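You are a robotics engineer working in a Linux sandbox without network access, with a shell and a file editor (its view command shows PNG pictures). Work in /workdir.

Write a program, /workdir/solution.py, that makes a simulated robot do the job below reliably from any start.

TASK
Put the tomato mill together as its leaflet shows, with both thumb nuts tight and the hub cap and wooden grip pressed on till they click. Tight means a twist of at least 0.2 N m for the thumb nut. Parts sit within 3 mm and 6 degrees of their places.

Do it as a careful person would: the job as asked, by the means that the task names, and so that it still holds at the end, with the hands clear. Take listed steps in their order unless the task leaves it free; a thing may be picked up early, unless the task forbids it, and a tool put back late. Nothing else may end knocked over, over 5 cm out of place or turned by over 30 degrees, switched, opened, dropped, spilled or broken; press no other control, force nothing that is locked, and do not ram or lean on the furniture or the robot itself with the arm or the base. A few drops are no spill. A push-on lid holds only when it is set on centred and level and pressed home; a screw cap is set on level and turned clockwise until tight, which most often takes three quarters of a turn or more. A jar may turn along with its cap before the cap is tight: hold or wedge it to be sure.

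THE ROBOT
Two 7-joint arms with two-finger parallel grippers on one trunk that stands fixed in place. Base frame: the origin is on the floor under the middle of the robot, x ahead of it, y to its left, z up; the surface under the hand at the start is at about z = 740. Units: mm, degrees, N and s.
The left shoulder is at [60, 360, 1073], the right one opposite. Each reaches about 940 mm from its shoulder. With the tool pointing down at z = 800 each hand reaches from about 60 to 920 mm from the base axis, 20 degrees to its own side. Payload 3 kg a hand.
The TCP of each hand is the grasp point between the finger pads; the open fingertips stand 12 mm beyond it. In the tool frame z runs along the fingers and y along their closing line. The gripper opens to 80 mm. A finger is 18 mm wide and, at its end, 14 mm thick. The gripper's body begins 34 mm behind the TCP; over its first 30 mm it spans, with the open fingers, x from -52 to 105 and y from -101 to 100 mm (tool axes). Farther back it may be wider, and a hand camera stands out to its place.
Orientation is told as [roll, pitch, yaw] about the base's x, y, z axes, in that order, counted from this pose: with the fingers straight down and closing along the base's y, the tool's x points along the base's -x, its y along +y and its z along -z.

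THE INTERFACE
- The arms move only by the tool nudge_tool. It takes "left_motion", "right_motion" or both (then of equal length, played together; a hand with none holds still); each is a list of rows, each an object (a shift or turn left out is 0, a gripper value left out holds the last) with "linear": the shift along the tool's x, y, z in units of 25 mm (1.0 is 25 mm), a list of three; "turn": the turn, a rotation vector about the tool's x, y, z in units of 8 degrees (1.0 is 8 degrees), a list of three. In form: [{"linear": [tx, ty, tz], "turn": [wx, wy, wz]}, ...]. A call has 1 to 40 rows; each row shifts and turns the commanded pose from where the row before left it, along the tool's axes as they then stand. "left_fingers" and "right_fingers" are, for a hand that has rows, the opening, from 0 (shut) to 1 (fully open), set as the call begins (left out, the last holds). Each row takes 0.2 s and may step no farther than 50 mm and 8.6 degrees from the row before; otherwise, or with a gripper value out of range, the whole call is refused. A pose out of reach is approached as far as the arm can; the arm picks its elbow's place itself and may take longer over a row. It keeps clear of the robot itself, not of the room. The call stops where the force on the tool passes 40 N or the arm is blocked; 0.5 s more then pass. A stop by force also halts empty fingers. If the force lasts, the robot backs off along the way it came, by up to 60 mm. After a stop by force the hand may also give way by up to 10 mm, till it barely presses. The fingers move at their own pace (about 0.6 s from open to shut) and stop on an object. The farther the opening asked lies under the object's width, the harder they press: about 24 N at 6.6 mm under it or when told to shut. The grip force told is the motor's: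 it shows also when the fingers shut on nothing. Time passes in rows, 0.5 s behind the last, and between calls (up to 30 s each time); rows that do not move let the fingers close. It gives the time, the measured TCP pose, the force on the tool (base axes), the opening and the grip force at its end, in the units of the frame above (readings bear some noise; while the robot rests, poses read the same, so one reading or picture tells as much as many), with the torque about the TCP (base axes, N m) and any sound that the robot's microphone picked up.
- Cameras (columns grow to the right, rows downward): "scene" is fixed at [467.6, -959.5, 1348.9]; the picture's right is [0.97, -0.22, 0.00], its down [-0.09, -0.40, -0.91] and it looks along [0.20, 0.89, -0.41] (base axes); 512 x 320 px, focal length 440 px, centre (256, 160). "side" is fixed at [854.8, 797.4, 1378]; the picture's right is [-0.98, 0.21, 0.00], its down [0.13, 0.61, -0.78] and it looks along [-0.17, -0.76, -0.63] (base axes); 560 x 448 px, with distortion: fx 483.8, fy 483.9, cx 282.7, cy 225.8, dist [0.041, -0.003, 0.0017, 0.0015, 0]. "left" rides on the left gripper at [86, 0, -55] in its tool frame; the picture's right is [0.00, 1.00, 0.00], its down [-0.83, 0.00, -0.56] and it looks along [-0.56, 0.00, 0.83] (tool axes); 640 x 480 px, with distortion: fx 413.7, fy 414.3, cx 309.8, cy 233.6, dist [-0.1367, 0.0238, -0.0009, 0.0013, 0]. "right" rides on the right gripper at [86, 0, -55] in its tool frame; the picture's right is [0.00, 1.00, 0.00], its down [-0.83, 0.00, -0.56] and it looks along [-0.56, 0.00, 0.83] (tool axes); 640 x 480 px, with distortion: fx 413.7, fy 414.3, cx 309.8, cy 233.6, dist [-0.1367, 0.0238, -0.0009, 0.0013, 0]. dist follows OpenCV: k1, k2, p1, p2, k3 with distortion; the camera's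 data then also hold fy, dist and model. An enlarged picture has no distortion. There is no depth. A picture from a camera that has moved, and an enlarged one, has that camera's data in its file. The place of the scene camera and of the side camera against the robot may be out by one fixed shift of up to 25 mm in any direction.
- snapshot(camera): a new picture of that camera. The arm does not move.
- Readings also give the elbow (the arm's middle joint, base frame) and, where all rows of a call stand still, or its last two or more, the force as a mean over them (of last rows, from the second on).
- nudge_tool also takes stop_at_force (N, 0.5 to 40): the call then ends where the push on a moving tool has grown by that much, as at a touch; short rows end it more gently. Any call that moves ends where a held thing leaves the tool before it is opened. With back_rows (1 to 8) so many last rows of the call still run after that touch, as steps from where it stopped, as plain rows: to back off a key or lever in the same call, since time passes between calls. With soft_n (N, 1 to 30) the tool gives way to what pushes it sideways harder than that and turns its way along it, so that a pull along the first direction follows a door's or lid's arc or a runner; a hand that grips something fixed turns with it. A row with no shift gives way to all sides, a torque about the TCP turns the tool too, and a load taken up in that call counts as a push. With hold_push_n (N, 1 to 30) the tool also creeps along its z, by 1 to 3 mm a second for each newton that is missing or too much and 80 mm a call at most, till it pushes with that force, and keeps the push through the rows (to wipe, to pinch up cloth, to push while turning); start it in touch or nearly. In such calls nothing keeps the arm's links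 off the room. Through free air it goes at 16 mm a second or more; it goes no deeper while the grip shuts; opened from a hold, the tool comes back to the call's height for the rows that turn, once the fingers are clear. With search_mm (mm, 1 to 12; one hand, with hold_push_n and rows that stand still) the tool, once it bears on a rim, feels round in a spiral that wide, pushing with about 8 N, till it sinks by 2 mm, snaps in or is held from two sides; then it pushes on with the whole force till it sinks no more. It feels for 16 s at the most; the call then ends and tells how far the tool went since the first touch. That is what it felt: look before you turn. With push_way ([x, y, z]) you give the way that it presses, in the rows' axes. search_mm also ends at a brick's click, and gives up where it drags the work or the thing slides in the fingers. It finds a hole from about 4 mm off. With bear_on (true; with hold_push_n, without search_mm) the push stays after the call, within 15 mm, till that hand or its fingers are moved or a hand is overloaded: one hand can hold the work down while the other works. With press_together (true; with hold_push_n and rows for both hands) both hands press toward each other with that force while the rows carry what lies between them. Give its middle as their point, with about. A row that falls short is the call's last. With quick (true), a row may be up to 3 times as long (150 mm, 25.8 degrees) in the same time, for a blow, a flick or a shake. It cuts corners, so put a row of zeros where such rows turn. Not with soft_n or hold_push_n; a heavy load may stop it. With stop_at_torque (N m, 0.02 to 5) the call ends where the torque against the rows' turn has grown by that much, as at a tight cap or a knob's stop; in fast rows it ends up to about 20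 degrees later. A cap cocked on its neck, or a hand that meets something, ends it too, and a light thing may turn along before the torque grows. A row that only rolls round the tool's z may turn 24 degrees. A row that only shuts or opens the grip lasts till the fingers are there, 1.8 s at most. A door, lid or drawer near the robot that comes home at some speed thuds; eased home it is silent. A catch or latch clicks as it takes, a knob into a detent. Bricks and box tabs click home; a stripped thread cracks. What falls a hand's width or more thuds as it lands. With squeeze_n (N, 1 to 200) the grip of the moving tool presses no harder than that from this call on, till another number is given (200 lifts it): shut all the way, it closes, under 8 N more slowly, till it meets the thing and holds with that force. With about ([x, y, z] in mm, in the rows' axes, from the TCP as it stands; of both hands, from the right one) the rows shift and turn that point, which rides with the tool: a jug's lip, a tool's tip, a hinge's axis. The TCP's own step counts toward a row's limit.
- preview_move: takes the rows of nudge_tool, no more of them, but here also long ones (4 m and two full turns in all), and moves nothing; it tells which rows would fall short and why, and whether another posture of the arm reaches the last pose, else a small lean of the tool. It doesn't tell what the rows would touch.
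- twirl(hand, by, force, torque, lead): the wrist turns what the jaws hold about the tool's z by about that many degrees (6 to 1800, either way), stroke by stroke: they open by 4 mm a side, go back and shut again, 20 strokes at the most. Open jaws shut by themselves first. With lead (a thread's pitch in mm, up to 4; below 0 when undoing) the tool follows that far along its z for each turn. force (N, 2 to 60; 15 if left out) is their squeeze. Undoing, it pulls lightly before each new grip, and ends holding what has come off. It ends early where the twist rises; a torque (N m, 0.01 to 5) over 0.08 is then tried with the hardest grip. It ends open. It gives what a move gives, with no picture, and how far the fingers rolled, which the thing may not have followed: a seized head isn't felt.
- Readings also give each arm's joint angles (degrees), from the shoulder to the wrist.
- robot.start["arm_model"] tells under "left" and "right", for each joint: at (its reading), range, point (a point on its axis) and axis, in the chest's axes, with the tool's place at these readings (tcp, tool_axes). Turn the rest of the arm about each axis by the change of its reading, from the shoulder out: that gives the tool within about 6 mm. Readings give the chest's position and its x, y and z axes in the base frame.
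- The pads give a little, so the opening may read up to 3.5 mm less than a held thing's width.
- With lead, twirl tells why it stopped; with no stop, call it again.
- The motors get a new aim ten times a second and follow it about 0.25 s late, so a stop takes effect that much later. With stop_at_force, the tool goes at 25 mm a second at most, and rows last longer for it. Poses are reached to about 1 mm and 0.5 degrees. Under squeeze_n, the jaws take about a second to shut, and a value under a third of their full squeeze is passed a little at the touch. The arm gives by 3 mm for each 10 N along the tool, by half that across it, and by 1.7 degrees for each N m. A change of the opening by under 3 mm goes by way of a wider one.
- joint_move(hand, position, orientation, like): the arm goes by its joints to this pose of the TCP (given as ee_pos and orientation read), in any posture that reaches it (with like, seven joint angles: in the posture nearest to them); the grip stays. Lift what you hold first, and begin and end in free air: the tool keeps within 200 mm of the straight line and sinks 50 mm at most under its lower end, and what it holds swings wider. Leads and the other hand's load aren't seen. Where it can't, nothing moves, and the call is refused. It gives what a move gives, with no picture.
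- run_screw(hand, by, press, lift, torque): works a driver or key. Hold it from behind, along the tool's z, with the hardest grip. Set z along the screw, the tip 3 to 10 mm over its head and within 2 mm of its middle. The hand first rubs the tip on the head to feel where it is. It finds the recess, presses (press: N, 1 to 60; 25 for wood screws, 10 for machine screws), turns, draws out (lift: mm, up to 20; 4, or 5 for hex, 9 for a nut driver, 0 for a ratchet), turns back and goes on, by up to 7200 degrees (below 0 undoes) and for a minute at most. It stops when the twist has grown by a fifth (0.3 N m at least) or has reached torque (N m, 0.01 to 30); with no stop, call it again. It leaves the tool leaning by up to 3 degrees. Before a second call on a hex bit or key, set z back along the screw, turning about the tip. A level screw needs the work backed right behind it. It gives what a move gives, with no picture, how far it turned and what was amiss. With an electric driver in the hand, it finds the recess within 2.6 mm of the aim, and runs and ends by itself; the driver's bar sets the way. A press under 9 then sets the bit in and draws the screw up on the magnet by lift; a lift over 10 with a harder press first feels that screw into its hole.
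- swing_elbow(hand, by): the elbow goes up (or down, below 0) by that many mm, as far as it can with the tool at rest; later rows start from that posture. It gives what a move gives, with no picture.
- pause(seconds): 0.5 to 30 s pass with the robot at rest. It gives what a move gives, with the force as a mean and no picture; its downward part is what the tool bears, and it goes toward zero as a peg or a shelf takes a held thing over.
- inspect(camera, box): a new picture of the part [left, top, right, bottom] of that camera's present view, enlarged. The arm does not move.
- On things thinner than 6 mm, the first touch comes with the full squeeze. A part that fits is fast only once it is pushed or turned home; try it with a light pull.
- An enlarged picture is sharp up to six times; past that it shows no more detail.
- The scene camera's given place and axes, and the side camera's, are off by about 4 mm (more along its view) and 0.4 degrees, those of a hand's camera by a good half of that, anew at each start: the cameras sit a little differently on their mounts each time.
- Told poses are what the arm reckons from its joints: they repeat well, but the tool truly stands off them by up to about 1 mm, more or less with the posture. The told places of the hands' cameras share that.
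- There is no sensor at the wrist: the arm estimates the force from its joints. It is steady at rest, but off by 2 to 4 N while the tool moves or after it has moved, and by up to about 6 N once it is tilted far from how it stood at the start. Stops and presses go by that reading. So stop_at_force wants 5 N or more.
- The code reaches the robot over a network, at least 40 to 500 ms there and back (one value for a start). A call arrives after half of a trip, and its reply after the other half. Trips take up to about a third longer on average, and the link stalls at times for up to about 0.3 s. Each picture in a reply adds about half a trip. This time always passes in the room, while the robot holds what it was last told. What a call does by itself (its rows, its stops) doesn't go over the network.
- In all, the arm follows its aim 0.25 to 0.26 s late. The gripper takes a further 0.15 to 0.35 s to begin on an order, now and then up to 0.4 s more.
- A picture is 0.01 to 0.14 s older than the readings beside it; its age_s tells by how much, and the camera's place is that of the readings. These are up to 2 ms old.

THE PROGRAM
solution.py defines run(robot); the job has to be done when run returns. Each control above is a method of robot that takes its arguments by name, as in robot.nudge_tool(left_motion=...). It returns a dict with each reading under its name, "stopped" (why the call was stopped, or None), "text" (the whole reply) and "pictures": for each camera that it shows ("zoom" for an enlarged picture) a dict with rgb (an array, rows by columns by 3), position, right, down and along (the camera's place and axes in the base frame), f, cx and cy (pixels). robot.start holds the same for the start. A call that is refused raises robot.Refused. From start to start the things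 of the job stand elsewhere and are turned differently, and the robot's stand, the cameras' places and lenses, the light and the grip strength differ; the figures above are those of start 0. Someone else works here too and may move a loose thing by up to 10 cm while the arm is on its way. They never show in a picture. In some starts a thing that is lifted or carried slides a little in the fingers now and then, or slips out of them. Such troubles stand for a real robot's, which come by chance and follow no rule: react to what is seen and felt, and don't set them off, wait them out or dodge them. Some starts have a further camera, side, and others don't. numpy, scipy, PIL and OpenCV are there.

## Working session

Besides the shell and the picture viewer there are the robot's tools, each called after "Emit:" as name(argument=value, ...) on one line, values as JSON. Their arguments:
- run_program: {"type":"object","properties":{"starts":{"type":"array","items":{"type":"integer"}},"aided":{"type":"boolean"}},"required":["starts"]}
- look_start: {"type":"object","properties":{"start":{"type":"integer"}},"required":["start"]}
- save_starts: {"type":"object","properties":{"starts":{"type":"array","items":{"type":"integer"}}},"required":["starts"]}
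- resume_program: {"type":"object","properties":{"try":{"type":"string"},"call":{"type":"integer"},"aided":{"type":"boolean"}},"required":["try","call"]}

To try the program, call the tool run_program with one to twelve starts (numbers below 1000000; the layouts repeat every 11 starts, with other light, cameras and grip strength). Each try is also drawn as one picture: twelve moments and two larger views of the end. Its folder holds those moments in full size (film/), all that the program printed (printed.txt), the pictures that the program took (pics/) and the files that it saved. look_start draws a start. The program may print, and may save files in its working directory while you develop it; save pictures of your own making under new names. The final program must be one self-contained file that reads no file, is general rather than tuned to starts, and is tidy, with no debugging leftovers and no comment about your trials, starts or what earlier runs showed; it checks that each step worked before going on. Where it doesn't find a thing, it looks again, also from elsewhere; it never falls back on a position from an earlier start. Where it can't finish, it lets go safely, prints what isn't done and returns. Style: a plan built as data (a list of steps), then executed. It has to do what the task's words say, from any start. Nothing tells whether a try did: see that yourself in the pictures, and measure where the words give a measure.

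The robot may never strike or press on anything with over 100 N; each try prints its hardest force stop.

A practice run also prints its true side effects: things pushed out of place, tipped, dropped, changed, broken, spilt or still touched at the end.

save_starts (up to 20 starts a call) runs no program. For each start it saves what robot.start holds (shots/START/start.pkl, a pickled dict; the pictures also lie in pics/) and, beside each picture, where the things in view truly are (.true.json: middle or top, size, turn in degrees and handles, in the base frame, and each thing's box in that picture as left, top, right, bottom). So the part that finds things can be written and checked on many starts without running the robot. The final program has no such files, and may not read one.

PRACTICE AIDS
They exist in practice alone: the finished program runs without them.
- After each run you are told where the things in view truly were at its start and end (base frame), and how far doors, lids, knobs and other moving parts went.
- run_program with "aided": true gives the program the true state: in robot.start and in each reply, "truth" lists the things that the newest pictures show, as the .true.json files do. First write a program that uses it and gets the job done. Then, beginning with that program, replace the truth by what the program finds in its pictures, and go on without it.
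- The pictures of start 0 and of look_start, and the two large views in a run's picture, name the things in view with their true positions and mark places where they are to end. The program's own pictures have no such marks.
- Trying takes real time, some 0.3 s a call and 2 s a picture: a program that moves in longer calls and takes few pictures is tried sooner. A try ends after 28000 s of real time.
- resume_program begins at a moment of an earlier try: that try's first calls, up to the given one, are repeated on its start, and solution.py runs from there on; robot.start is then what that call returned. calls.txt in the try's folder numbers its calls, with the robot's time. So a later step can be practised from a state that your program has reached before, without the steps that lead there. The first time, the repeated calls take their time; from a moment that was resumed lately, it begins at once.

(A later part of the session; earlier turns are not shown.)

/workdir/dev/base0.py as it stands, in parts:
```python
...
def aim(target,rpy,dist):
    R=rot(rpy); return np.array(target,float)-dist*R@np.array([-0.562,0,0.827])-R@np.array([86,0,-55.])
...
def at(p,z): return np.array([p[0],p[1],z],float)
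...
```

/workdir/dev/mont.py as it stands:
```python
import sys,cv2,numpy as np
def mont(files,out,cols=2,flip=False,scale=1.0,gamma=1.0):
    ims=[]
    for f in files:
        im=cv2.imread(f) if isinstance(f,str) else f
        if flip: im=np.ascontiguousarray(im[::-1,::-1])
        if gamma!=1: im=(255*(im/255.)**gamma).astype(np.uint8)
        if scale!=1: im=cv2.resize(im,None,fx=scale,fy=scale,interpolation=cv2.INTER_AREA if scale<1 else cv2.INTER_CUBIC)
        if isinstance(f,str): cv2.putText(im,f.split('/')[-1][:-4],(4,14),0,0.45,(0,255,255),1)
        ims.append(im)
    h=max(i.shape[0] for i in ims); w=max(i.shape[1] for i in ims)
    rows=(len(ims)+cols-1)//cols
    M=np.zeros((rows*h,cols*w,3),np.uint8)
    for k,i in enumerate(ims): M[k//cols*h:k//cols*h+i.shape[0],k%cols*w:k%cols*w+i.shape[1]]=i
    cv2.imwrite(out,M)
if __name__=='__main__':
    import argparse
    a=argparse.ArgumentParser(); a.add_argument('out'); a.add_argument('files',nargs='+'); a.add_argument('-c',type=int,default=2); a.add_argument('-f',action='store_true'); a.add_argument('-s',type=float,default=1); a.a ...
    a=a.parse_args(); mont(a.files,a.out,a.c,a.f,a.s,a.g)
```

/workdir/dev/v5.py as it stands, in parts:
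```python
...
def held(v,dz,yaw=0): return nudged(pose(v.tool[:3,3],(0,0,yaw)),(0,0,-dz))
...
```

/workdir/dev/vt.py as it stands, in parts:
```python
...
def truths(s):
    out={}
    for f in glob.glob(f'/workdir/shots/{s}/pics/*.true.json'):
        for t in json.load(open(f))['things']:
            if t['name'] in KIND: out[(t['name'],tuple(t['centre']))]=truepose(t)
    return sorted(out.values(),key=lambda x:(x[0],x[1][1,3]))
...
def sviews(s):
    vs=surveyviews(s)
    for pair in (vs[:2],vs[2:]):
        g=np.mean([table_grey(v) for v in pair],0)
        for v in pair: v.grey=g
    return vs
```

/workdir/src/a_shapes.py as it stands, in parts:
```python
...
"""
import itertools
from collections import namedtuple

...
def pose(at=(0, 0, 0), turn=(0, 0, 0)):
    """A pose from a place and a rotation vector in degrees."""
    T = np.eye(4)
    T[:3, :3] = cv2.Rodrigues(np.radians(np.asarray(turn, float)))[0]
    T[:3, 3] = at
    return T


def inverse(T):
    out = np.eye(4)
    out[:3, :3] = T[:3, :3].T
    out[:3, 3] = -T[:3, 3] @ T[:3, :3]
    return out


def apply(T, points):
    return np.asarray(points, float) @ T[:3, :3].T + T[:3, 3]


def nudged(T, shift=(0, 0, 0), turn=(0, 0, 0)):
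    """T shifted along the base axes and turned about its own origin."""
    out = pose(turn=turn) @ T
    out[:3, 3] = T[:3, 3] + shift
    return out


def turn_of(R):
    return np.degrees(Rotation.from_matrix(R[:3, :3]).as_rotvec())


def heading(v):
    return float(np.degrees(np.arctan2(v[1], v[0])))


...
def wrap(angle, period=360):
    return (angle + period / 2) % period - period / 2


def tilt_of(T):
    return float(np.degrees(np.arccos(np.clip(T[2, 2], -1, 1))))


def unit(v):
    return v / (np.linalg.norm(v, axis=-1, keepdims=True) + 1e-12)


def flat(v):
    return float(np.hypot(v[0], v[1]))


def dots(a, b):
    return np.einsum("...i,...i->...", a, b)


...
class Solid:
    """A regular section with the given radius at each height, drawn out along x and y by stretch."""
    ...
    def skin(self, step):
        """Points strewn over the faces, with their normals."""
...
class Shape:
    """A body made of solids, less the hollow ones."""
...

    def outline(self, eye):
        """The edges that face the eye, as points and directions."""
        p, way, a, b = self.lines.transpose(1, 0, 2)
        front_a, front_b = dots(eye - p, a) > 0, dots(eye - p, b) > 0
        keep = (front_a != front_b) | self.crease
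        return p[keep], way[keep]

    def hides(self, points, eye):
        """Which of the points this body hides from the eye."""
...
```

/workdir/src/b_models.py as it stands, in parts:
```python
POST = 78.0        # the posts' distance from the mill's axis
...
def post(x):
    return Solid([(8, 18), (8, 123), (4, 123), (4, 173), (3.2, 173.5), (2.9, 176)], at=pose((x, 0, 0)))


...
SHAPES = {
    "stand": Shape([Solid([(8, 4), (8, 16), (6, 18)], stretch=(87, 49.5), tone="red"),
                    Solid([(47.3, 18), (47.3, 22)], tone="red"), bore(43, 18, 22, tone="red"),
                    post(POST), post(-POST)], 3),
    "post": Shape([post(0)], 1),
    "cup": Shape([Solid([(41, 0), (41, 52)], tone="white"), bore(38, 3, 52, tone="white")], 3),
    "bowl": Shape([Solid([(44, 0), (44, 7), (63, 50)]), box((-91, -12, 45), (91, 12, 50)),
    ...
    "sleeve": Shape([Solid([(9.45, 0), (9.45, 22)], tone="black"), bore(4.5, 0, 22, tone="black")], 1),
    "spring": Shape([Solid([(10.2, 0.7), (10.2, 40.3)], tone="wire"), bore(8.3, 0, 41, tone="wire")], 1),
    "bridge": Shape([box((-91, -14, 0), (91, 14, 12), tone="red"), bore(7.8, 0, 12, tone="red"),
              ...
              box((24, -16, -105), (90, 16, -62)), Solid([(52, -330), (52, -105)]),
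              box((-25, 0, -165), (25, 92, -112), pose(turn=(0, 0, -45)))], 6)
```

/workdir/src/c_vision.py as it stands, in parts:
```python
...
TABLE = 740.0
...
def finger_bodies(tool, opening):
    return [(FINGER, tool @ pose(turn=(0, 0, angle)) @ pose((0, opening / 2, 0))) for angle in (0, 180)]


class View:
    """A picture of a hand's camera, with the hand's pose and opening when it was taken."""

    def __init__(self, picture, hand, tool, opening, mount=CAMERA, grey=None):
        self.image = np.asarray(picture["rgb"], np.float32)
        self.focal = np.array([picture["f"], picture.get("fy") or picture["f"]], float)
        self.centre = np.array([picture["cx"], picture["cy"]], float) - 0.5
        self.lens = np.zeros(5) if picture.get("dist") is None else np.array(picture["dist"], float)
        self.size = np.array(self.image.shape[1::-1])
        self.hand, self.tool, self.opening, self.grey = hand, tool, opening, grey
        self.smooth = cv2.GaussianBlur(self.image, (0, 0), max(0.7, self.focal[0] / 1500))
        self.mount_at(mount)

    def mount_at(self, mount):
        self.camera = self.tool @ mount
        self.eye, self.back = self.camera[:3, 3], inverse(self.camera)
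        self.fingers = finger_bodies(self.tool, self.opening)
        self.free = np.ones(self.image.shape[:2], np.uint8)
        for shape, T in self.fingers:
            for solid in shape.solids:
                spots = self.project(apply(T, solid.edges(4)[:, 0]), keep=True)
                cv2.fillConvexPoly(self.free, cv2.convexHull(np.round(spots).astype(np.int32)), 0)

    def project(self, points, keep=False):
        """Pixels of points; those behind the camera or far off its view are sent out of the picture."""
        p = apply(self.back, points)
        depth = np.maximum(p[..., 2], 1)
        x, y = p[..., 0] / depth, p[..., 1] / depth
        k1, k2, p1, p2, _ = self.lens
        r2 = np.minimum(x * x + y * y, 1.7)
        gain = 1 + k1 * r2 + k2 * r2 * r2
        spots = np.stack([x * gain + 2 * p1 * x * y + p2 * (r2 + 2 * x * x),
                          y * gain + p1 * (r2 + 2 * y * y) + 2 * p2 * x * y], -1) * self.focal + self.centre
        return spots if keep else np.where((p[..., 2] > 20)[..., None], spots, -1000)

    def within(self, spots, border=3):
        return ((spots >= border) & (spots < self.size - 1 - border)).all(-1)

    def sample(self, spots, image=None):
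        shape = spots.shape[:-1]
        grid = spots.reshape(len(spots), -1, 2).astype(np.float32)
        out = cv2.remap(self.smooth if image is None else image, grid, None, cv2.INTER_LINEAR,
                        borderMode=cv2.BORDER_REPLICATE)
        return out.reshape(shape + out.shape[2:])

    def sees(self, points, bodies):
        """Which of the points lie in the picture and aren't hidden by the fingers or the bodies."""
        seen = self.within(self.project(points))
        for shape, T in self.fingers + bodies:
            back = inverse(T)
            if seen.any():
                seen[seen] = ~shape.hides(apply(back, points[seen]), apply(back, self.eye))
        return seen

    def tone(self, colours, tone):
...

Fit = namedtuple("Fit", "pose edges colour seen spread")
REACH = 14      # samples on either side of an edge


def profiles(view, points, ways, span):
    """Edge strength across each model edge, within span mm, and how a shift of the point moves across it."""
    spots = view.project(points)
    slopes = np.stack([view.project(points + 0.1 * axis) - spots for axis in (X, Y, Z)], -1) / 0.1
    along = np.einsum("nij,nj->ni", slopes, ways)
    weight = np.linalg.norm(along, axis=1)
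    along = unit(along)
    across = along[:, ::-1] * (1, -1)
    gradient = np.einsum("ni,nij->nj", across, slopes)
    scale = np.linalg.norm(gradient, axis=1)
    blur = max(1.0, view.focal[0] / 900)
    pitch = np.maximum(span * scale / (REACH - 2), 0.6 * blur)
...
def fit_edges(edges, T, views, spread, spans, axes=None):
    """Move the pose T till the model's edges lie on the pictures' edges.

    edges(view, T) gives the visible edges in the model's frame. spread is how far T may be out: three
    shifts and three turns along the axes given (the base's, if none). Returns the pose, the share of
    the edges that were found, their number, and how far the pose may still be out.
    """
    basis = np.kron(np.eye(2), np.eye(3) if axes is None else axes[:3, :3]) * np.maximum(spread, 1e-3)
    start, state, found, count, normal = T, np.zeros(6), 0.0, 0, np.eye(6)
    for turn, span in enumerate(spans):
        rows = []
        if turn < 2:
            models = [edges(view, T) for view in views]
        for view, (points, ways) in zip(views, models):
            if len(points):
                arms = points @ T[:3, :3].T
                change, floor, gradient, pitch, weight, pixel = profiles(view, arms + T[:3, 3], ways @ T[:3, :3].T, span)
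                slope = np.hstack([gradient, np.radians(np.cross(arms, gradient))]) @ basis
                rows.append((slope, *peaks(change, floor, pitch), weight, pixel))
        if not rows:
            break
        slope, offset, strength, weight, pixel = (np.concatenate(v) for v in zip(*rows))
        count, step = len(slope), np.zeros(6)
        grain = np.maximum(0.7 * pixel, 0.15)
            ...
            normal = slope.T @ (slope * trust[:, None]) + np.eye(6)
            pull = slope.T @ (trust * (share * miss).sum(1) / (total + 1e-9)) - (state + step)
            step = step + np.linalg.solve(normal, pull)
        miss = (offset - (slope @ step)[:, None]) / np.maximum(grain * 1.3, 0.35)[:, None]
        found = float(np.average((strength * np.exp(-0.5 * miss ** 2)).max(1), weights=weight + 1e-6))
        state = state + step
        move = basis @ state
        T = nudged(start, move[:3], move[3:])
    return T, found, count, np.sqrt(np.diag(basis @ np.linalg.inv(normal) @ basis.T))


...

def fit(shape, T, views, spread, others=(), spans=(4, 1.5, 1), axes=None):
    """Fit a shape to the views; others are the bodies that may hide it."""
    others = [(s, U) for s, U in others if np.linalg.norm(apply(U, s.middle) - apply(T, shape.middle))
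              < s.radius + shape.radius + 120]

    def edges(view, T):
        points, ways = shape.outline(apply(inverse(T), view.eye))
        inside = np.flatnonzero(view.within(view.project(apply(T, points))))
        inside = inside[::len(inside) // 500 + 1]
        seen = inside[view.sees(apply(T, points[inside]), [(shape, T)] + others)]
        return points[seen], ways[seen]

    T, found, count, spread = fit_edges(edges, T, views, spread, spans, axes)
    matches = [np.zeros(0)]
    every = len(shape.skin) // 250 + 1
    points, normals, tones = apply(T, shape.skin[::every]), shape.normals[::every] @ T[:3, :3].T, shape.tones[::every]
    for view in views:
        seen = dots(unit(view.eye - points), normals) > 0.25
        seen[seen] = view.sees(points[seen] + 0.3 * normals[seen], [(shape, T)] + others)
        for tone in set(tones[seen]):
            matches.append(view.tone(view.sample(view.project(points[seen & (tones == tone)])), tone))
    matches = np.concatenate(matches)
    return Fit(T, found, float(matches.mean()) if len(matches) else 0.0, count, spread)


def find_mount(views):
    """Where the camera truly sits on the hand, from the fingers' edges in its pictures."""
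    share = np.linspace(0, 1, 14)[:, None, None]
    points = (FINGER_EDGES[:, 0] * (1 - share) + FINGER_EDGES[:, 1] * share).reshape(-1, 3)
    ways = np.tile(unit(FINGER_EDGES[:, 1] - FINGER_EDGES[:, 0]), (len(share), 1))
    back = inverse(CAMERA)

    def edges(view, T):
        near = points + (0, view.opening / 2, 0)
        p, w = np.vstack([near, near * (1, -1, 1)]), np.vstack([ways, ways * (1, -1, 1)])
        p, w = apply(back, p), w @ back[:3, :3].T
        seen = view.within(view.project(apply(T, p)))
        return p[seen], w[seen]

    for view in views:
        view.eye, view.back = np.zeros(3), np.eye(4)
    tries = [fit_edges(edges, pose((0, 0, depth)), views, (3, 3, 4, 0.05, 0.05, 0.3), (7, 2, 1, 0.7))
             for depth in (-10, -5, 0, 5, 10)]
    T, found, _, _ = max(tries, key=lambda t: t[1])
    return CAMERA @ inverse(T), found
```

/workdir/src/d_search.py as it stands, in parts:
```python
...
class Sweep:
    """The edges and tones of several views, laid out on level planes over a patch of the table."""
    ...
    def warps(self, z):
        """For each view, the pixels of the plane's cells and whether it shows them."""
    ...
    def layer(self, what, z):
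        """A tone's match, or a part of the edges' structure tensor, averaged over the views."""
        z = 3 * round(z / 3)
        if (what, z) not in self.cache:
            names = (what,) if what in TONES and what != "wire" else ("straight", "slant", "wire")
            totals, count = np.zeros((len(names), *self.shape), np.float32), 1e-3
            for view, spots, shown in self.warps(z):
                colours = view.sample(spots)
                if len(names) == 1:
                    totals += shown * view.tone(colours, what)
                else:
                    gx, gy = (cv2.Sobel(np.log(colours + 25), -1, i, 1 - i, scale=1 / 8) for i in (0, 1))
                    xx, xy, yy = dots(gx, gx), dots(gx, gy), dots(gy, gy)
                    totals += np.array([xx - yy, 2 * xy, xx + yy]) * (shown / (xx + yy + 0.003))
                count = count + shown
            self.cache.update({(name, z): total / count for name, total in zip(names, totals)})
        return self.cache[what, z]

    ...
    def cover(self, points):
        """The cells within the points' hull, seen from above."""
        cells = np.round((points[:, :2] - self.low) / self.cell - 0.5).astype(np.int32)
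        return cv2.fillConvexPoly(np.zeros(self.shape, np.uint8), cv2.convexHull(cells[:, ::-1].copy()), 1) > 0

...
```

```bash
cd /workdir; cat > src/e_hands.py <<'E'


# ---------------------------------------------------------------- the hands


class Trouble(Exception):
    """Something didn't go as meant; the step may be tried again after a new look round."""


DOWN = pose(turn=(0, 180, 0))


def tool_pose(at, yaw, lean=(0, 0, 0)):
    """The fingers straight down at this yaw, then leant over by a level rotation vector."""
    return pose(at, lean) @ pose(turn=(0, 0, yaw)) @ DOWN


def lean_of(T):
    return unit(np.cross(T[:3, 2], Z)) * (180 - tilt_of(T))


def yaw_of(T):
    return heading((pose(turn=-lean_of(T)) @ T @ DOWN)[:3, 0])


def raised(T, height):
    return nudged(T, (0, 0, height))


class Hand:
    """One arm with its gripper and camera. aim is the pose that it was last told to take."""

    def __init__(self, robot, name, readings):
        self.robot, self.name, self.readings = robot, name, readings
        model = robot.start["arm_model"][name]
        self.shoulder = robot.start["chest position"] + np.array(model["point"][1]) @ robot.start["chest axes"]
        self.side = np.sign(self.shoulder[1])
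        self.rolls = np.sort(-np.sign(np.dot(model["axis"][6], model["tool_axes"][2])) * np.array(model["range"][6]))
        self.home = tool_pose(self.shoulder + (430, -20 * self.side, -30), 0)
        self.aim, self.mount, self.grey = self.tool, CAMERA, None
        self.held, self.grasp, self.heard = None, None, ""
        self.wide = View(robot.start["pictures"][name], name, self.tool, self.width)

    @property
    def tool(self):
        T = pose(self.readings[self.name + "_ee_pos"])
        T[:3, :3] = Rotation.from_euler("xyz", self.readings[self.name + "_orientation"], degrees=True).as_matrix()
        return T @ DOWN

    @property
    def width(self):
        return self.readings[self.name + "_width"]

    def bodies(self):
        return [(PALM, self.tool)] + finger_bodies(self.tool, self.width)

    def call(self, control, **arguments):
        reply = getattr(self.robot, control)(**arguments)
        self.readings.update({key: value for key, value in reply.items() if key.startswith(("left_", "right_"))})
        self.heard += str(reply.get("heard") or "")
        return reply

    def yaw(self, T):
        """The yaw of a pose, counted the way that the wrist can turn to it."""
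        straight = heading(T[:3, 3] - self.shoulder) + self.rolls.mean()
        return straight + wrap(yaw_of(T) - straight)

    def strain(self, T):
        """How awkward a pose is for the arm; infinite where it is out of reach."""
        wrist = T[:3, 3] - 210 * T[:3, 2] - self.shoulder
        stretch = np.linalg.norm(wrist - 88 * unit(wrist - (wrist @ T[:3, 2]) * T[:3, 2]))
        roll = self.yaw(T) - heading(T[:3, 3] - self.shoulder)
        spare = min(roll - self.rolls[0], self.rolls[1] - roll)
        if not 280 < stretch < 715 or spare < 10:
            return np.inf
        return 2 * max(stretch - 695, 0) + 0.7 * max(35 - spare, 0)

    def line(self, start, goal, pace, swing=8):
        """Poses after start up to goal, at most pace mm and swing degrees apart."""
        a, b = (np.r_[T[:3, 3], lean_of(T), self.yaw(T)] for T in (start, goal))
        change = b - a
        count = max(np.linalg.norm(change[:3]) / pace, (np.linalg.norm(change[3:6]) + abs(change[6])) / swing, 1)
        count = int(np.ceil(count - 1e-6))
        return [tool_pose(p[:3], p[6], p[3:6]) for p in a + np.outer(np.arange(1, count + 1) / count, change)]

    def rows(self, poses):
        steps = [inverse(a) @ b for a, b in zip([self.aim] + poses, poses)]
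        return {self.name + "_motion": [{"linear": (s[:3, 3] / 25).tolist(), "turn": (turn_of(s) / 8).tolist()}
                                        for s in steps]}

    def can_follow(self, corners):
        """Ask the robot whether the arm gets through these poses."""
        legs = [self.line(a, b, 400, 60) for a, b in zip([self.aim] + corners, corners)]
        return "fall short" not in self.call("preview_move", **self.rows(sum(legs, [])))["text"]

    def follow(self, poses, **options):
        """Go through the poses; tells why the arm stopped, if it did."""
        for first in range(0, len(poses), 40):
            piece = poses[first:first + 40]
            stopped = self.call("nudge_tool", **self.rows(piece), **options)["stopped"]
            if self.held and ("left the tool" in (stopped or "") or self.width < 0.5 * self.held.width):
                part, self.held, self.aim = self.held, None, self.tool
                part.pose = None
                raise Trouble(f"the {part.kind} slipped out of the fingers")
            if stopped:
                way = unit(piece[-1][:3, 3] - self.aim[:3, 3])
                straight = "stop_at_force" in options
                self.aim = nudged(self.aim, way * (way @ (self.tool - self.aim)[:3, 3])) if straight else self.tool
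                return stopped
            self.aim = piece[-1]
        return None

    def move(self, corners, pace=45, **options):
        """Move through free air, and take what the arm ends off its aim into the reckoning."""
        legs = [self.line(a, b, pace) for a, b in zip([self.aim] + corners, corners)]
        stopped = self.follow(sum(legs, []), **options)
        shift, turn = (self.tool - self.aim)[:3, 3], turn_of(self.tool @ inverse(self.aim))
        self.aim = nudged(self.aim, shift - 0.6 * np.clip(shift, -0.8, 0.8), turn - 0.6 * np.clip(turn, -0.4, 0.4))
        if stopped or np.linalg.norm(shift) > 12:
            raise Trouble(f"the {self.name} hand didn't get where it was sent ({stopped or 'out of reach'})")

    def feel(self, goal, force=6, pace=2):
        """Move straight to the goal, gently; tells whether a touch ended the move."""
        return bool(self.follow(self.line(self.aim, goal, pace), stop_at_force=force))

    def fingers(self, opening):
        """Open to so many mm, or shut with 0."""
        self.follow([self.aim] * (3 if opening == 0 else 2), **{self.name + "_fingers": min(opening / 80, 1.0)})

    def look(self, points=None):
        """A picture of all that the camera sees, or an enlarged one of these points."""
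        if points is None:
            picture = self.call("snapshot", camera=self.name)["pictures"][self.name]
        else:
            spots = np.clip(self.wide.project(apply(self.wide.tool @ inverse(self.tool), points)), 0, self.wide.size)
            half = np.array([4, 3]) * np.clip((np.ptp(spots, axis=0) / (8, 6)).max() + 7, 14, 80)
            middle = np.clip((spots.min(0) + spots.max(0)) / 2, half, self.wide.size - half)
            frame = [int(round(v)) for v in (*(middle - half), *(middle + half))]
            picture = self.call("inspect", camera=self.name, box=frame)["pictures"]["zoom"]
        return View(picture, self.name, self.tool, self.width, self.mount, self.grey)
E
cat > src/f_parts.py <<'E'


# ---------------------------------------------------------------- the parts and how they are held

Grasp = namedtuple("Grasp", "pose width cost")      # the tool's pose in the part's frame
# period: the turn about its axis that brings a part back to the same look (0: round); flips: both ends are
# alike; rests: the directions in its own frame that may point up when it lies on the table, the right one first.
Kind = namedtuple("Kind", "period flips rests grasps")
PITCHES = (0, 13, 26, 38, 45, 64, 77, 90, 103, 116, 154, 167)


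def pinches(width, heights, back, spins=range(0, 360, 15), pitches=PITCHES):
    """Grasps across a part's axis, from above or pitched about the line that the fingers close on."""
    return [Grasp(pose((0, 0, height), (0, 0, spin)) @ pose(turn=(0, sign * pitch, 0)) @ DOWN @ pose((0, 0, -behind)),
                  width, 8 * rank + 6 * (behind > back))
            for rank, height in enumerate(heights) for spin in spins for pitch in pitches
            for sign in ((1, -1) if pitch else (1,)) for behind in ((back, 8) if pitch else (back,))]


def rim_pinches(width, radius, height, lean, spins):
    """Grasps of a wall from above."""
    return [Grasp(pose(turn=(0, 0, spin)) @ pose((0, radius, height), (-lean, 0, 0)) @ DOWN @ pose(turn=(0, 0, flip)),
                  width, 0) for spin in spins for flip in (0, 180)]


KINDS = {
    "stand": Kind(180, False, [Z], []),
    "bridge": Kind(180, True, [Z], pinches(28, [8], 6, (0, 180), [0])),
    "bowl": Kind(180, False, [Z], rim_pinches(4, 59.7, 46, 24, (-15, 0, 15, 165, 180, 195))),
    "cup": Kind(0, False, [Z], rim_pinches(3, 39.5, 50, 0, range(0, 360, 15))),
    "spindle": Kind(120, False, [Z], pinches(14, [71, 58], 3)),
    "sieve": Kind(0, False, [Z], pinches(11, [17], 3, pitches=PITCHES[:5])),
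    "crank": Kind(360, False, [Z], pinches(24.5, [9.5], 6, (-30, -15, 0, 15, 30, 150, 165, 180, 195, 210), PITCHES[:3])),
    "grip": Kind(0, False, [Z, X, -Z], pinches(24, [26, 12], 6)),
    "nut": Kind(0, False, [Z, X, -Z], pinches(26.5, [9], 6)),
    "sleeve": Kind(0, True, [Z, X], pinches(18.5, [16], 6)),
    "cap": Kind(0, False, [Z, X, -Z], pinches(20, [8.5], 6)),
    "spring": Kind(0, True, [Z, X], pinches(20, [35], 5)),
}
SPARE = 14      # how much wider than a part the fingers open


class Part:
    """A part of the mill. Its pose is None while it isn't known."""

    def __init__(self, kind):
        self.kind, self.shape = kind, SHAPES[kind]
        self.period, self.flips, self.rests, self.grasps = KINDS[kind]
        self.width = min([grasp.width for grasp in self.grasps], default=0)
        self.pose, self.fitted = None, False

    def points(self, T=None):
        return apply(self.pose if T is None else T, self.shape.cloud)

    def middle(self):
        return apply(self.pose, self.shape.middle)

    def resting(self, turned, floor=TABLE):
        """The pose raised or lowered till the part just touches the floor."""
        return raised(turned, floor - self.shape.bottom(turned))

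    def rest_poses(self, floor=TABLE):
        """Each way that the part may lie, with the turn after which it looks the same."""
        poses = [pose(turn=unit(np.cross(up, Z) + 1e-6 * Y) * np.degrees(np.arccos(up[2]))) for up in self.rests]
        return [(self.resting(T, floor), self.period if abs(T[2, 2]) > 0.999 else 180 if self.flips else 360) for T in poses]

    def turned_over(self, T):
        return T @ pose(2 * self.shape.middle * Z, (0, 180, 0))

    def upright(self):
        return abs(self.pose[2, 2]) > 0.95 if self.flips else self.pose[2, 2] > 0.95

    def alike(self, T):
        """The poses in which the part looks as it does in T."""
        turns = [T @ pose(turn=(0, 0, angle)) for angle in range(0, 360, self.period or 15)]
        return turns + [self.turned_over(U) for U in turns if self.flips]


@functools.cache
def finger_points(opening):
    return np.vstack([apply(T, shape.cloud) for shape, T in finger_bodies(np.eye(4), opening)])


def hand_points(opening):
    return np.vstack([finger_points(round(opening)), PALM.cloud])


class Relief:
    """How high the things on the table stand, cell by cell."""
    CELL, LOW, SHAPE = 2, np.array([380, -560]), (340, 560)

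    def __init__(self, points):
        self.heights = {0: np.full(self.SHAPE, TABLE, np.float32)}
        np.maximum.at(self.heights[0], self.cells(points), points[:, 2].astype(np.float32))

    @classmethod
    def cells(cls, points):
        cells = np.clip(((points[..., :2] - cls.LOW) / cls.CELL).astype(int), 0, np.subtract(cls.SHAPE, 1))
        return cells[..., 0], cells[..., 1]

    def gap(self, points, berth):
        """The least height of the points over anything within berth mm of them."""
        if berth not in self.heights:
            x, y = np.indices((berth // self.CELL * 2 + 1,) * 2) - berth // self.CELL
            self.heights[berth] = cv2.dilate(self.heights[0], (np.hypot(x, y) < berth / self.CELL + 0.5).astype(np.uint8))
        return float((points[:, 2] - self.heights[berth][self.cells(points)]).min())

    def crowding(self, tool, opening):
        """How tight it is for the open hand to come down to this pose; infinite where it doesn't fit."""
        fingers, palm = apply(tool, finger_points(round(opening))), apply(tool, PALM.cloud)
        for cost, berth in ((0, 14), (6, 8), (20, 4), (45, 2)):
            if self.gap(fingers, berth) > 0.8 and self.gap(palm, berth + 4) > 3.5:
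                return cost
        return np.inf
E
python3 - <<'E'
s=open('/workdir/src/a_shapes.py').read()
s=s.replace('import itertools\n','import functools\nimport itertools\n')
s=s.replace('''    def outline(self, eye):''','''    def bottom(self, T):
        """The height of the lowest point in the pose T."""
        return float((self.lines[:, 0] @ T[2, :3]).min() + T[2, 3])

    def outline(self, eye):''')
open('/workdir/src/a_shapes.py','w').write(s)
E
sed -i 's/\[a-d\]_/[a-z]_/' dev/vt.py; python3 - <<'E'
import time; t=time.time()
exec(open('/workdir/dev/vt.py').read()); print(time.time()-t)
for k,s in SHAPES.items(): print(k,len(s.cloud),s.low.round(1),s.high.round(1),round(s.bottom(np.eye(4)),1), len(KINDS[k].grasps) if k in KINDS else '')
print(len(PALM.cloud),len(FINGER.cloud))
E
```

```text
1.15071702003479
stand 1543 [-95.  -57.5   4. ] [ 95.   57.5 176. ] 4.0 0
post 309 [-8. -8. 18.] [  8.   8. 176.] 18.0 
cup 771 [-41. -41.   0.] [41. 41. 52.] 0.0 48
bowl 1166 [-91.  -62.9   0. ] [91.  62.9 50. ] 0.0 12
sieve 413 [-40. -40.   0.] [40. 40. 21.] 0.0 408
spindle 399 [-38.3 -36.    0. ] [ 32.   30.3 102. ] 0.0 2160
sleeve 100 [-9.4 -9.4  0. ] [ 9.4  9.4 22. ] 0.0 1080
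spring 144 [-10.2 -10.2   0.7] [10.2 10.2 40.3] 0.7 1080
bridge 521 [-91. -14.   0.] [91. 14. 12.] 0.0 2
nut 120 [-13.5 -13.5   0. ] [13.5 13.5 14. ] 0.0 1080
crank 168 [-12.3 -12.3   0. ] [56.  12.3 28. ] 0.0 90
cap 80 [-10.3 -10.3   0. ] [10.3 10.3 14. ] 0.0 1080
grip 176 [-12.5 -12.5   0. ] [12.5 12.5 36. ] 0.0 2160
1546 137
```

```bash
cd /workdir; python3 - <<'E'
s=open('src/b_models.py').read()
s=s.replace('''Shape([Solid([(8, 4), (8, 16), (6, 18)], stretch=(87, 49.5), tone="red"),''','''Shape([Solid([(8, 4), (8, 16), (6, 18)], stretch=(87, 49.5), tone="red"), Solid([(20, 0), (20, 4)]),''')
s=s.replace('Solid([(10.2, 0.7), (10.2, 40.3)], tone="wire")','Solid([(10.1, 0), (10.1, 40.6)], tone="wire")')
s=s.replace('    "post": Shape([post(0)], 1),\n','')
s=s.replace('post(POST), post(-POST)], 3)','post(POST), post(-POST)], 1.5)')
s=s.replace('pose(turn=(0, 0, -45)))], 6)','pose(turn=(0, 0, -45)))], 4)')
open('src/b_models.py','w').write(s)
s=open('src/c_vision.py').read()
s=s.replace('''        self.hand, self.tool, self.opening, self.grey = hand, tool, opening, grey
''','''        self.hand, self.tool, self.opening, self.grey, self.blockers = hand, tool, opening, grey, []
''')
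s=s.replace('''        self.camera = self.tool @ mount
        self.eye, self.back = self.camera[:3, 3], inverse(self.camera)
''','''        self.camera = self.tool @ mount
        self.shift(np.eye(4))
''')
s=s.replace('''    def project(self, points, keep=False):''','''    def shift(self, move):
        self.camera = move @ self.camera
        self.eye, self.back = self.camera[:3, 3], inverse(self.camera)

    def project(self, points, keep=False):''')
s=s.replace('''        seen = self.within(self.project(points))
        for shape, T in self.fingers + bodies:
            back = inverse(T)
            if seen.any():
                seen[seen] = ~shape.hides(apply(back, points[seen]), apply(back, self.eye))
        return seen
''','''        seen = self.within(self.project(points))
        seen[seen] = in_sight(points[seen], self.eye, self.fingers + self.blockers + bodies)
        return seen
''')
s=s.replace('''class View:''','''def in_sight(points, eye, bodies):
    """Which of the points none of the bodies hides from the eye."""
    seen = np.ones(len(points), bool)
    for shape, T in bodies:
        back = inverse(T)
        seen[seen] = ~shape.hides(apply(back, points[seen]), apply(back, eye))
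    return seen


class View:''')
s=s.replace('''Fit = namedtuple("Fit", "pose edges colour seen spread")
REACH = 14      # samples on either side of an edge
''','''REACH = 14      # samples on either side of an edge


class Fit(namedtuple("Fit", "pose edges colour shown")):
    """A fitted pose, the shares of its edges that were found and of its colours that match, and how much of it shows."""

    @property
    def quality(self):
        return self.edges * min(1.0, self.colour / 0.3)

    @property
    def good(self):
        return self.quality > 0.38 and self.shown > 0.04
''')
s=s.replace('''    shifts and three turns along the axes given (the base's, if none). Returns the pose, the share of
    the edges that were found, their number, and how far the pose may still be out.
''','''    shifts and three turns along the axes given (the base's, if none). Returns the pose and the share
    of the edges that were found.
''')
s=s.replace("start, state, found, count, normal = T, np.zeros(6), 0.0, 0, np.eye(6)","start, state, found = T, np.zeros(6), 0.0")
s=s.replace("    return T, found, count, np.sqrt(np.diag(basis @ np.linalg.inv(normal) @ basis.T))","    return T, found")
s=s.replace("            if len(points):\n                arms","            if len(points) > 5:\n                arms")
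s=s.replace("T, found, _, _ = max(tries","T, found = max(tries")
a=s.index('def fit(shape, T'); b=s.index('def find_mount')
s=s[:a]+'''def fit(bodies, views, spread, others=(), spans=(5, 2, 1), axes=None, near=None):
    """Fit the bodies as one to the views, and tell the first one's pose.

    others are bodies that may hide them; near, if given, picks the points of theirs that count.
    """
    start = bodies[0][1]
    members = [(shape, inverse(start) @ T) for shape, T in bodies]
    others = [(shape, T) for shape, T in others if flat((T - start)[:3, 3]) < shape.radius + 220]

    def pick(view, T, points, most):
        """Of points in the first body's frame, a fair sample, and which of that sample the view shows."""
        wanted = np.flatnonzero(near(apply(T, points))) if near else np.arange(len(points))
        wanted = wanted[::view.within(view.project(apply(T, points[wanted]))).sum() // most + 1]
        return wanted, view.sees(apply(T, points[wanted]), [(shape, T @ at) for shape, at in members] + others)

    def edges(view, T):
        lines = [(shape.outline(apply(inverse(T @ at), view.eye)), at) for shape, at in members]
        points = np.vstack([apply(at, points) for (points, _), at in lines])
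        ways = np.vstack([ways @ at[:3, :3].T for (_, ways), at in lines])
        wanted, seen = pick(view, T, points, 600)
        return points[wanted[seen]], ways[wanted[seen]]

    T, found = fit_edges(edges, start, views, spread, spans, axes)
    shape, matches, shown = bodies[0][0], [np.zeros(0)], 0.0
    for view in views:
        front = np.flatnonzero(dots(unit(apply(inverse(T), view.eye) - shape.skin), shape.normals) > 0.25)
        wanted, seen = pick(view, T, shape.skin[front] + 0.3 * shape.normals[front], 150)
        shown, seen = max(shown, seen.sum() / max(len(seen), 1)), front[wanted[seen]]
        for tone in set(shape.tones[seen]):
            spots = view.project(apply(T, shape.skin[seen[shape.tones[seen] == tone]]))
            matches.append(view.tone(view.sample(spots), tone))
    matches = np.concatenate(matches)
    return Fit(T, found, float(matches.mean()) if len(matches) else 0.0, shown)


'''+s[b:]
open('src/c_vision.py','w').write(s)
E
cat > src/g_bench.py <<'E'


# ---------------------------------------------------------------- what is known of the table

AREA = (480, -400), (990, 520)      # the part of the table that the hands may get to
NOTHING = np.zeros((0, 3))


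class Bench:
    """The parts, the bare table top and whatever else lies on it."""

    def __init__(self):
        self.parts = [Part(kind) for kind in KINDS for _ in range(2 if kind in ("nut", "sleeve") else 1)]
        self.stand = self.parts[0]
        self.stand.fitted = True
        self.mill = pose(turn=(0, 0, -90))      # the stand's last known pose, its x to the robot's right
        self.clutter, self.inland = NOTHING, None

    def known(self, but=()):
        return [part for part in self.parts if part.pose is not None and part not in but
                and not (part.fitted and self.stand.pose is None)]

    def loose(self, but=()):
        return [part for part in self.known(but) if not part.fitted]

    def missing(self):
        return [part for part in self.parts if part.pose is None]

    def fitted(self, kind):
        return next(part for part in self.parts if part.fitted and part.kind == kind)

    def bodies(self, but=()):
        return [(part.shape, part.pose) for part in self.known(but)]

    def mill_bodies(self):
        return self.bodies(self.loose())

    def relief(self, but=()):
        return Relief(np.vstack([self.clutter] + [part.points() for part in self.known(but)]))

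    def put(self, part, T):
        """Note a part's pose; what is fitted to the stand goes along with it."""
        if part is self.stand:
            T = max(part.alike(T), key=lambda U: U[:3, 0] @ self.mill[:3, 0])
            for other in self.parts[1:]:
                if other.fitted:
                    other.pose = T @ inverse(self.mill) @ other.pose
            self.mill = T
        part.pose = T

    def refit(self, part, views, T=None):
        """Fit a part that lies still, or the mill as a whole, near a pose."""
        T = part.pose if T is None else T
        level = abs(T[2, 2]) > 0.999
        spread = (3, 3, 0.4, *[0.05 if level else 1.5] * 2, 5 if part.period or not level else 0)
        riders = [other for other in self.parts if part.fitted and other.fitted and other is not part]
        bodies = [(part.shape, T)] + [(other.shape, T @ inverse(self.mill) @ other.pose) for other in riders]
        result = fit(bodies, views, spread, self.bodies([part] + riders))
        if level:
            result = result._replace(pose=nudged(T, (result.pose - T)[:3, 3] * (1, 1, 0),
                                                 turn_of(result.pose @ inverse(T)) * Z))
        return result

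    def recheck(self, views):
        """See whether things are still where they were; returns those that are gone."""
        gone = []
        for part in self.loose() + [self.stand] * (self.stand.pose is not None):
            if any(view.within(view.project(part.middle()), 25) for view in views):
                result = self.refit(part, views)
                if result.shown > 0.45 and result.quality < 0.3:
                    gone.append(part)
                elif result.shown > 0.3 and result.good and flat((result.pose - part.pose)[:3, 3]) > 3:
                    self.put(part, result.pose)
        for part in gone:
            part.pose = None
        return gone

    def search(self, views):
        """Look for the missing parts: first standing as they should, then lying any other way."""
        sweeps = {cell: Sweep(views, *AREA, cell) for cell in (1.5, 3)}
        for upright in (True, False):
            for part in self.missing():
                sweep, rests = sweeps[3 if part.shape.radius > 70 else 1.5], part.rest_poses()
                guesses = [guess for rest, period in (rests[:1] if upright else rests)
                           for guess in sweep.guesses(part.shape, rest, period, self.bodies(), 4)]
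                results = [(self.refit(part, views, T), score) for score, T in guesses]
                results = [(result.quality + 0.3 * score, result) for result, score in results
                           if result.quality > (0.47 if upright else 0.4) and result.shown > 0.3 and score > 0.5]
                if results:
                    self.put(part, max(results, key=lambda pair: pair[0])[1].pose)

    def read_table(self, views):
        """Map the bare table top, and take what is neither table nor part for something to keep off."""
        sweep = Sweep(views, *AREA, 3)
        plain, odd = np.zeros((2, *sweep.shape))
        for view, spots, shown in sweep.warps(9):
            unexplained = np.ones(view.free.shape, np.uint8)
            for part in self.known():
                outline = view.project(part.points(), keep=True)
                cv2.fillConvexPoly(unexplained, cv2.convexHull(np.round(outline).astype(np.int32)), 0)
            shown = shown * cv2.remap(cv2.erode(unexplained, None, iterations=5), spots, None, cv2.INTER_NEAREST)
            colours = view.sample(spots)
            level = np.log((colours.mean(-1) + 6) / (view.grey.mean() + 6))
            rough = cv2.morphologyEx(level, cv2.MORPH_GRADIENT, np.ones((3, 3), np.uint8))
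            bare = (view.tone(colours, "steel") > 0.4) & (level > -0.7) & (level < 0.45) & (rough < 0.25)
            plain, odd = plain + shown * bare, odd + shown * ~bare
        patches, _ = ndimage.label(ndimage.binary_opening(plain > odd, iterations=2))
        table = sweep.places(np.argwhere(patches == np.argmax(np.bincount(patches[patches > 0]))))
        outline = cv2.convexHull(np.stack(Relief.cells(table)[::-1], 1).astype(np.int32))
        top = cv2.fillConvexPoly(np.zeros(Relief.SHAPE, np.uint8), outline, 1)
        self.inland = Relief.CELL * cv2.distanceTransform(top, cv2.DIST_L2, 3)
        things = ndimage.binary_opening((odd >= plain) & (odd > 0), np.ones((3, 3))) & sweep.cover(table)
        places = sweep.places(np.argwhere(ndimage.binary_closing(things, iterations=3)))
        places = places[self.inland[Relief.cells(places)] > 8]
        self.clutter = np.c_[places, np.full(len(places), TABLE + 28)]
E
cat > dev/v8.py <<'E'
exec(open('/workdir/dev/vt.py').read())
ims=[]
for s in map(int,sys.argv[1:]):
    views=sviews(s); TT=truths(s); t0=time.time(); b=Bench(); b.search(views); t1=time.time(); b.read_table(views); t2=time.time()
    print(s,'%.1f %.1f'%(t1-t0,t2-t1),[p.kind for p in b.missing()],max(min(flat((p.pose-U)[:3,3]) for k,U in TT if k==p.kind) for p in b.known()), [(p.kind) for p in b.known() if p.pose[2,2]<.99],[p.kind for v in views for p in b.recheck([v])],'%.1f'%(time.time()-t2))
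    r=b.relief(); r.gap(np.zeros((1,3)),2); h=r.heights[2]-740
    im=np.dstack([np.clip(b.inland*6,0,120),np.clip(h*8,0,255),np.clip(h*1.4,0,255)]).astype(np.uint8)[::-1,::-1].copy(); ims.append(im)
mont(ims,'v/%s.png'%sys.argv[1],3)
E
python3 dev/v8.py 0 1 2 3 4 5 > v/o1.txt 2>&1 & python3 dev/v8.py 6 7 8 9 10 13 > v/o2.txt 2>&1; wait; cat v/o1.txt v/o2.txt; python3 dev/mont.py v/a.png v/0.png v/6.png -c 1
```

```text
0 13.5 0.0 [] 1.1421166234361824 [] [] 2.0
1 13.7 0.0 [] 81.46885077383033 ['spring'] [] 1.7
2 13.6 0.1 [] 100.17208640989604 ['spring'] [] 1.4
3 15.3 0.0 [] 211.49648659720845 ['spring'] [] 1.4
4 14.5 0.0 [] 95.9847589177466 ['spring'] [] 0.8
5 10.8 0.0 [] 1.7013208989097255 [] [] 0.7
6 13.9 0.0 [] 104.4840385585477 ['spring'] [] 2.0
7 12.9 0.0 [] 2.0343445939605944 [] [] 1.9
8 12.9 0.0 [] 3.823963191951753 [] [] 1.8
9 12.3 0.0 [] 2.299434591335475 [] [] 1.2
10 12.3 0.0 [] 4.509955483715084 [] [] 1.3
13 11.1 0.0 [] 1.9879402260435095 [] [] 1.3
```

View /workdir/v/a.png

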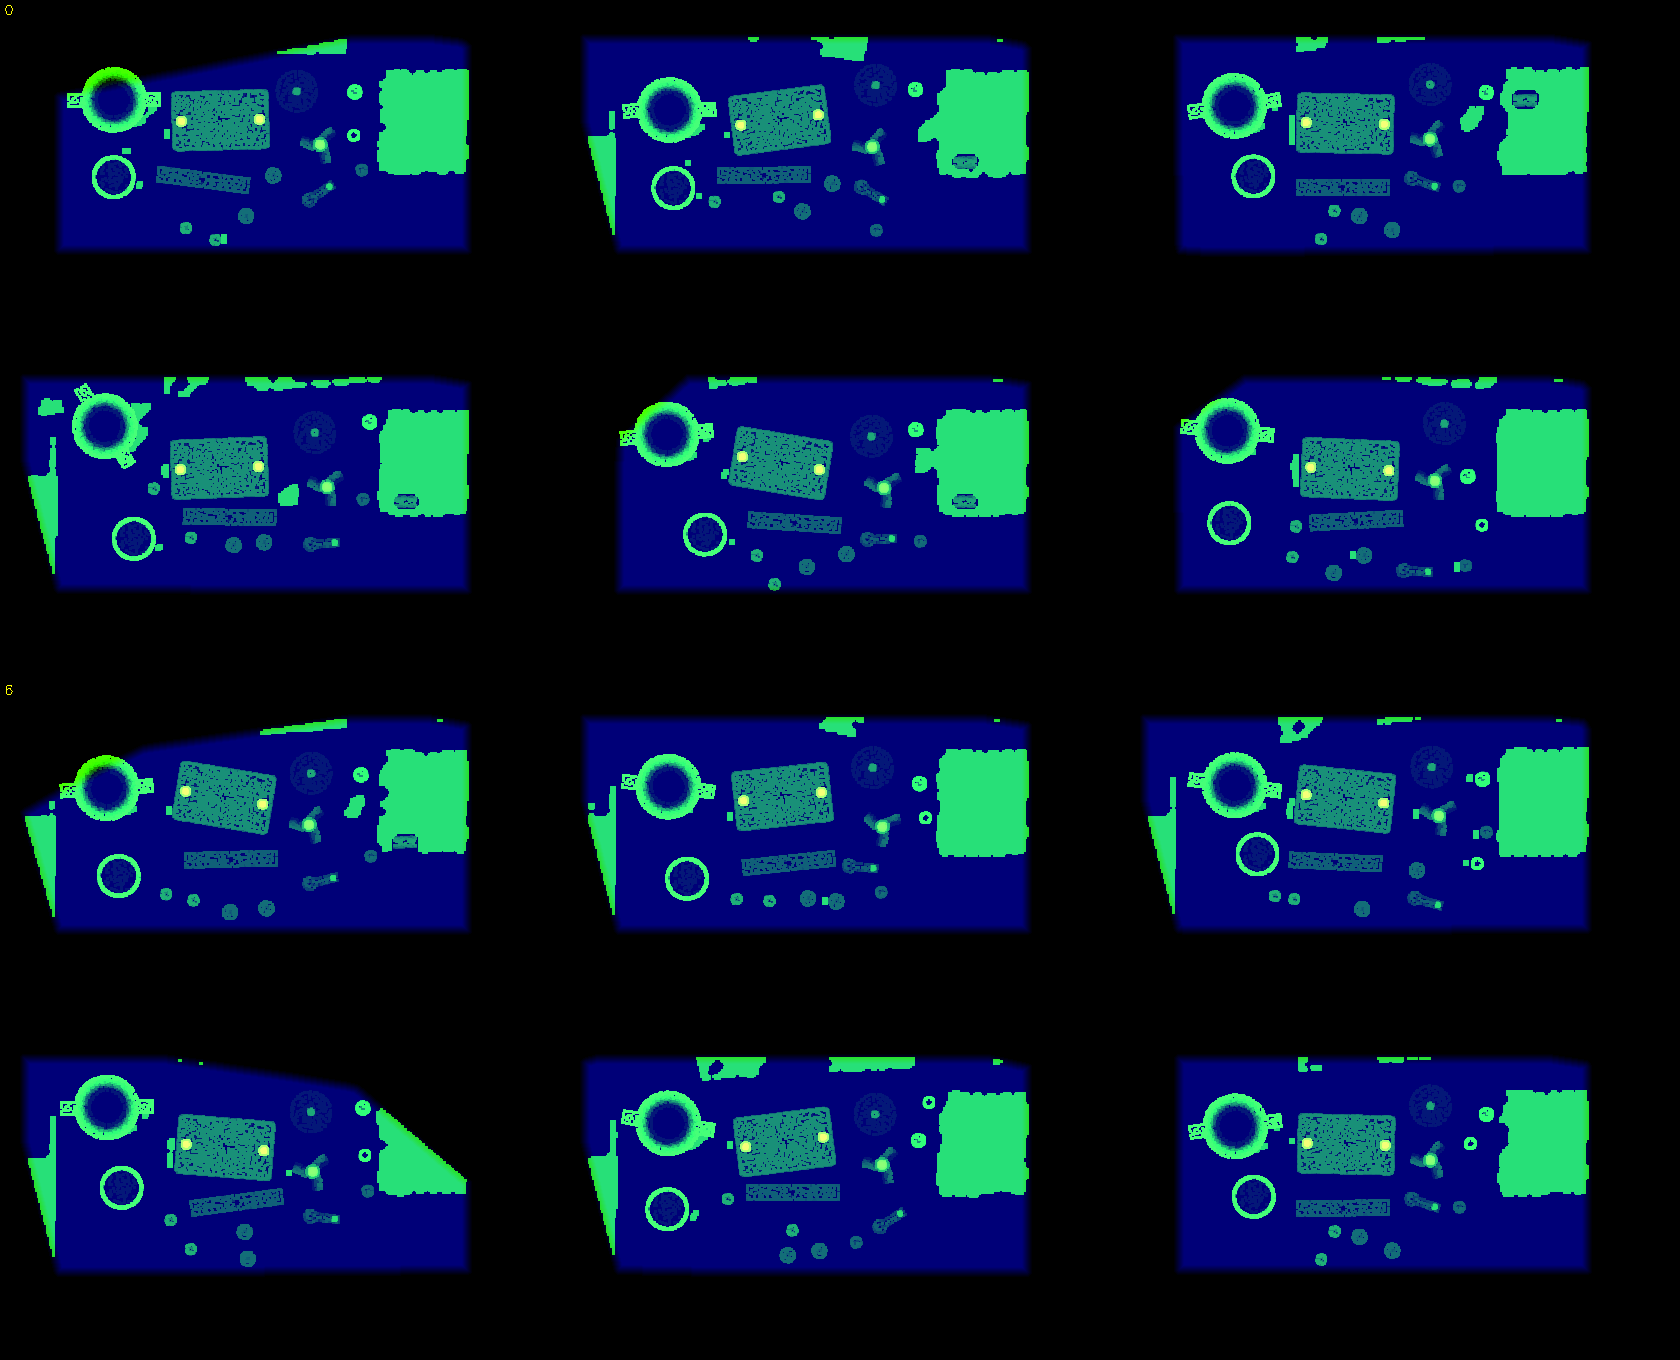

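```bash
cd /workdir; python3 - <<'E'
s=open('src/d_search.py').read()
s=s.replace('''                    totals += np.array([xx - yy, 2 * xy, xx + yy]) * (shown / (xx + yy + 0.003))
''','''                    grey = np.exp(-(np.log((colours[..., 0] + 6) / (colours[..., 2] + 6) * view.grey[2] / view.grey[0]) / 0.25) ** 2)
                    totals += np.array([xx - yy, 2 * xy, (xx + yy) * grey]) * (shown / (xx + yy + 0.003))
''')
open('src/d_search.py','w').write(s)
s=open('src/g_bench.py').read()
s=s.replace("self.bodies(), 4)]","self.bodies(), 3 if part.shape.radius > 70 else 6)]")
a=s.index("        patches, _ = ndimage.label(ndimage.binary_opening(plain > odd")
s=s[:a]+'''        patches = ndimage.label(ndimage.binary_opening(plain > odd, iterations=2))[0]
        table = sweep.places(np.argwhere(patches == np.argmax(np.bincount(patches[patches > 0]))))
        around = np.vstack([part.points()[::20] + 60 * way for part in self.known() for way in (X, -X, 0.5 * Y, -Y)])
        self.inland = np.minimum(Relief.inland(table), Relief.inland(around) + 15)
        patches = ndimage.label(ndimage.binary_opening((odd >= plain) & (odd > 0), np.ones((3, 3))))[0]
        things = (patches > 0) & (np.bincount(patches.ravel())[patches] > 120)
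        places = sweep.places(np.argwhere(ndimage.binary_closing(things, iterations=3)))
        places = places[self.inland[Relief.cells(places)] > 8]
        self.clutter = np.c_[places, np.full(len(places), TABLE + 28)]
'''
open('src/g_bench.py','w').write(s)
s=open('src/f_parts.py').read()
s=s.replace('''    def gap(self, points, berth):''','''    @classmethod
    def inland(cls, points):
        """How far each cell lies inside the hull of the points."""
        outline = cv2.convexHull(np.stack(cls.cells(points)[::-1], 1).astype(np.int32))
        return cls.CELL * cv2.distanceTransform(cv2.fillConvexPoly(np.zeros(cls.SHAPE, np.uint8), outline, 1), cv2.DIST_L2, 3)

    def gap(self, points, berth):''')
open('src/f_parts.py','w').write(s)
s=open('dev/v8.py').read()
s=s.replace("[(p.kind) for p in b.known() if p.pose[2,2]<.99]","[(p.kind) for p in b.known() if p.pose[2,2]<.99],[(p.kind,round(wrap(heading(p.pose[:3,0])-heading(U[:3,0]),p.period),1)) for p in b.known() for k,U in TT if k==p.kind and p.period]")
open('dev/v8.py','w').write(s)
E
export OMP_NUM_THREADS=1 OPENBLAS_NUM_THREADS=1; python3 dev/v8.py 0 1 2 3 4 5 > v/o1.txt 2>&1 & python3 dev/v8.py 6 7 8 9 10 13 > v/o2.txt 2>&1; wait; cat v/o1.txt v/o2.txt; python3 dev/mont.py v/a.png v/0.png v/6.png -c 1 -s 0.6
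```

```text
0 10.8 0.0 [] 1.1421166234361824 [] [('stand', 0.5), ('bridge', 0.6), ('bowl', 0.4), ('spindle', 1.3), ('crank', -0.2)] [] 1.1
1 10.7 0.0 [] 1.4969178681977409 [] [('stand', 0.5), ('bridge', -0.4), ('bowl', 0.3), ('spindle', 1.9), ('crank', 0.2)] [] 0.8
2 10.8 0.1 [] 3.206158740660904 [] [('stand', 0.8), ('bridge', 0.2), ('bowl', -0.0), ('spindle', 2.1), ('crank', -0.0)] [] 1.3
3 12.2 0.0 [] 2.864572348952567 [] [('stand', 0.3), ('bridge', -0.1), ('bowl', -55.7), ('spindle', 1.7), ('crank', 0.0)] [] 1.0
4 11.5 0.0 [] 1.8177543726648395 [] [('stand', -0.5), ('bridge', 0.2), ('bowl', 0.0), ('spindle', 2.5), ('crank', 0.4)] [] 1.0
5 10.7 0.0 [] 1.7013208989097255 [] [('stand', 0.5), ('bridge', 0.0), ('bowl', -0.6), ('spindle', 2.4), ('crank', 0.6)] [] 0.9
6 10.3 0.0 [] 2.761240020261352 [] [('stand', 0.6), ('bridge', -0.4), ('bowl', -0.6), ('spindle', 2.0), ('crank', -1.2)] [] 1.0
7 9.6 0.0 [] 2.0343445939605944 [] [('stand', 0.1), ('bridge', -0.0), ('bowl', 0.3), ('spindle', 2.3), ('crank', -0.0)] [] 0.9
8 11.1 0.0 [] 3.823963191951753 [] [('stand', 0.1), ('bridge', 0.4), ('bowl', -0.5), ('spindle', 1.3), ('crank', -0.1)] [] 1.0
9 11.6 0.0 [] 2.299434591335475 [] [('stand', 0.3), ('bridge', 0.6), ('bowl', 1.2), ('spindle', 1.2), ('crank', 0.2)] [] 1.1
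10 12.7 0.0 [] 4.509955483715084 [] [('stand', 0.3), ('bridge', -0.4), ('bowl', -0.5), ('spindle', 1.9), ('crank', -0.4)] [] 1.0
13 10.7 0.0 [] 1.9879402260435095 [] [('stand', 0.6), ('bridge', 0.2), ('bowl', -0.3), ('spindle', 2.6), ('crank', -0.2)] [] 0.9
```

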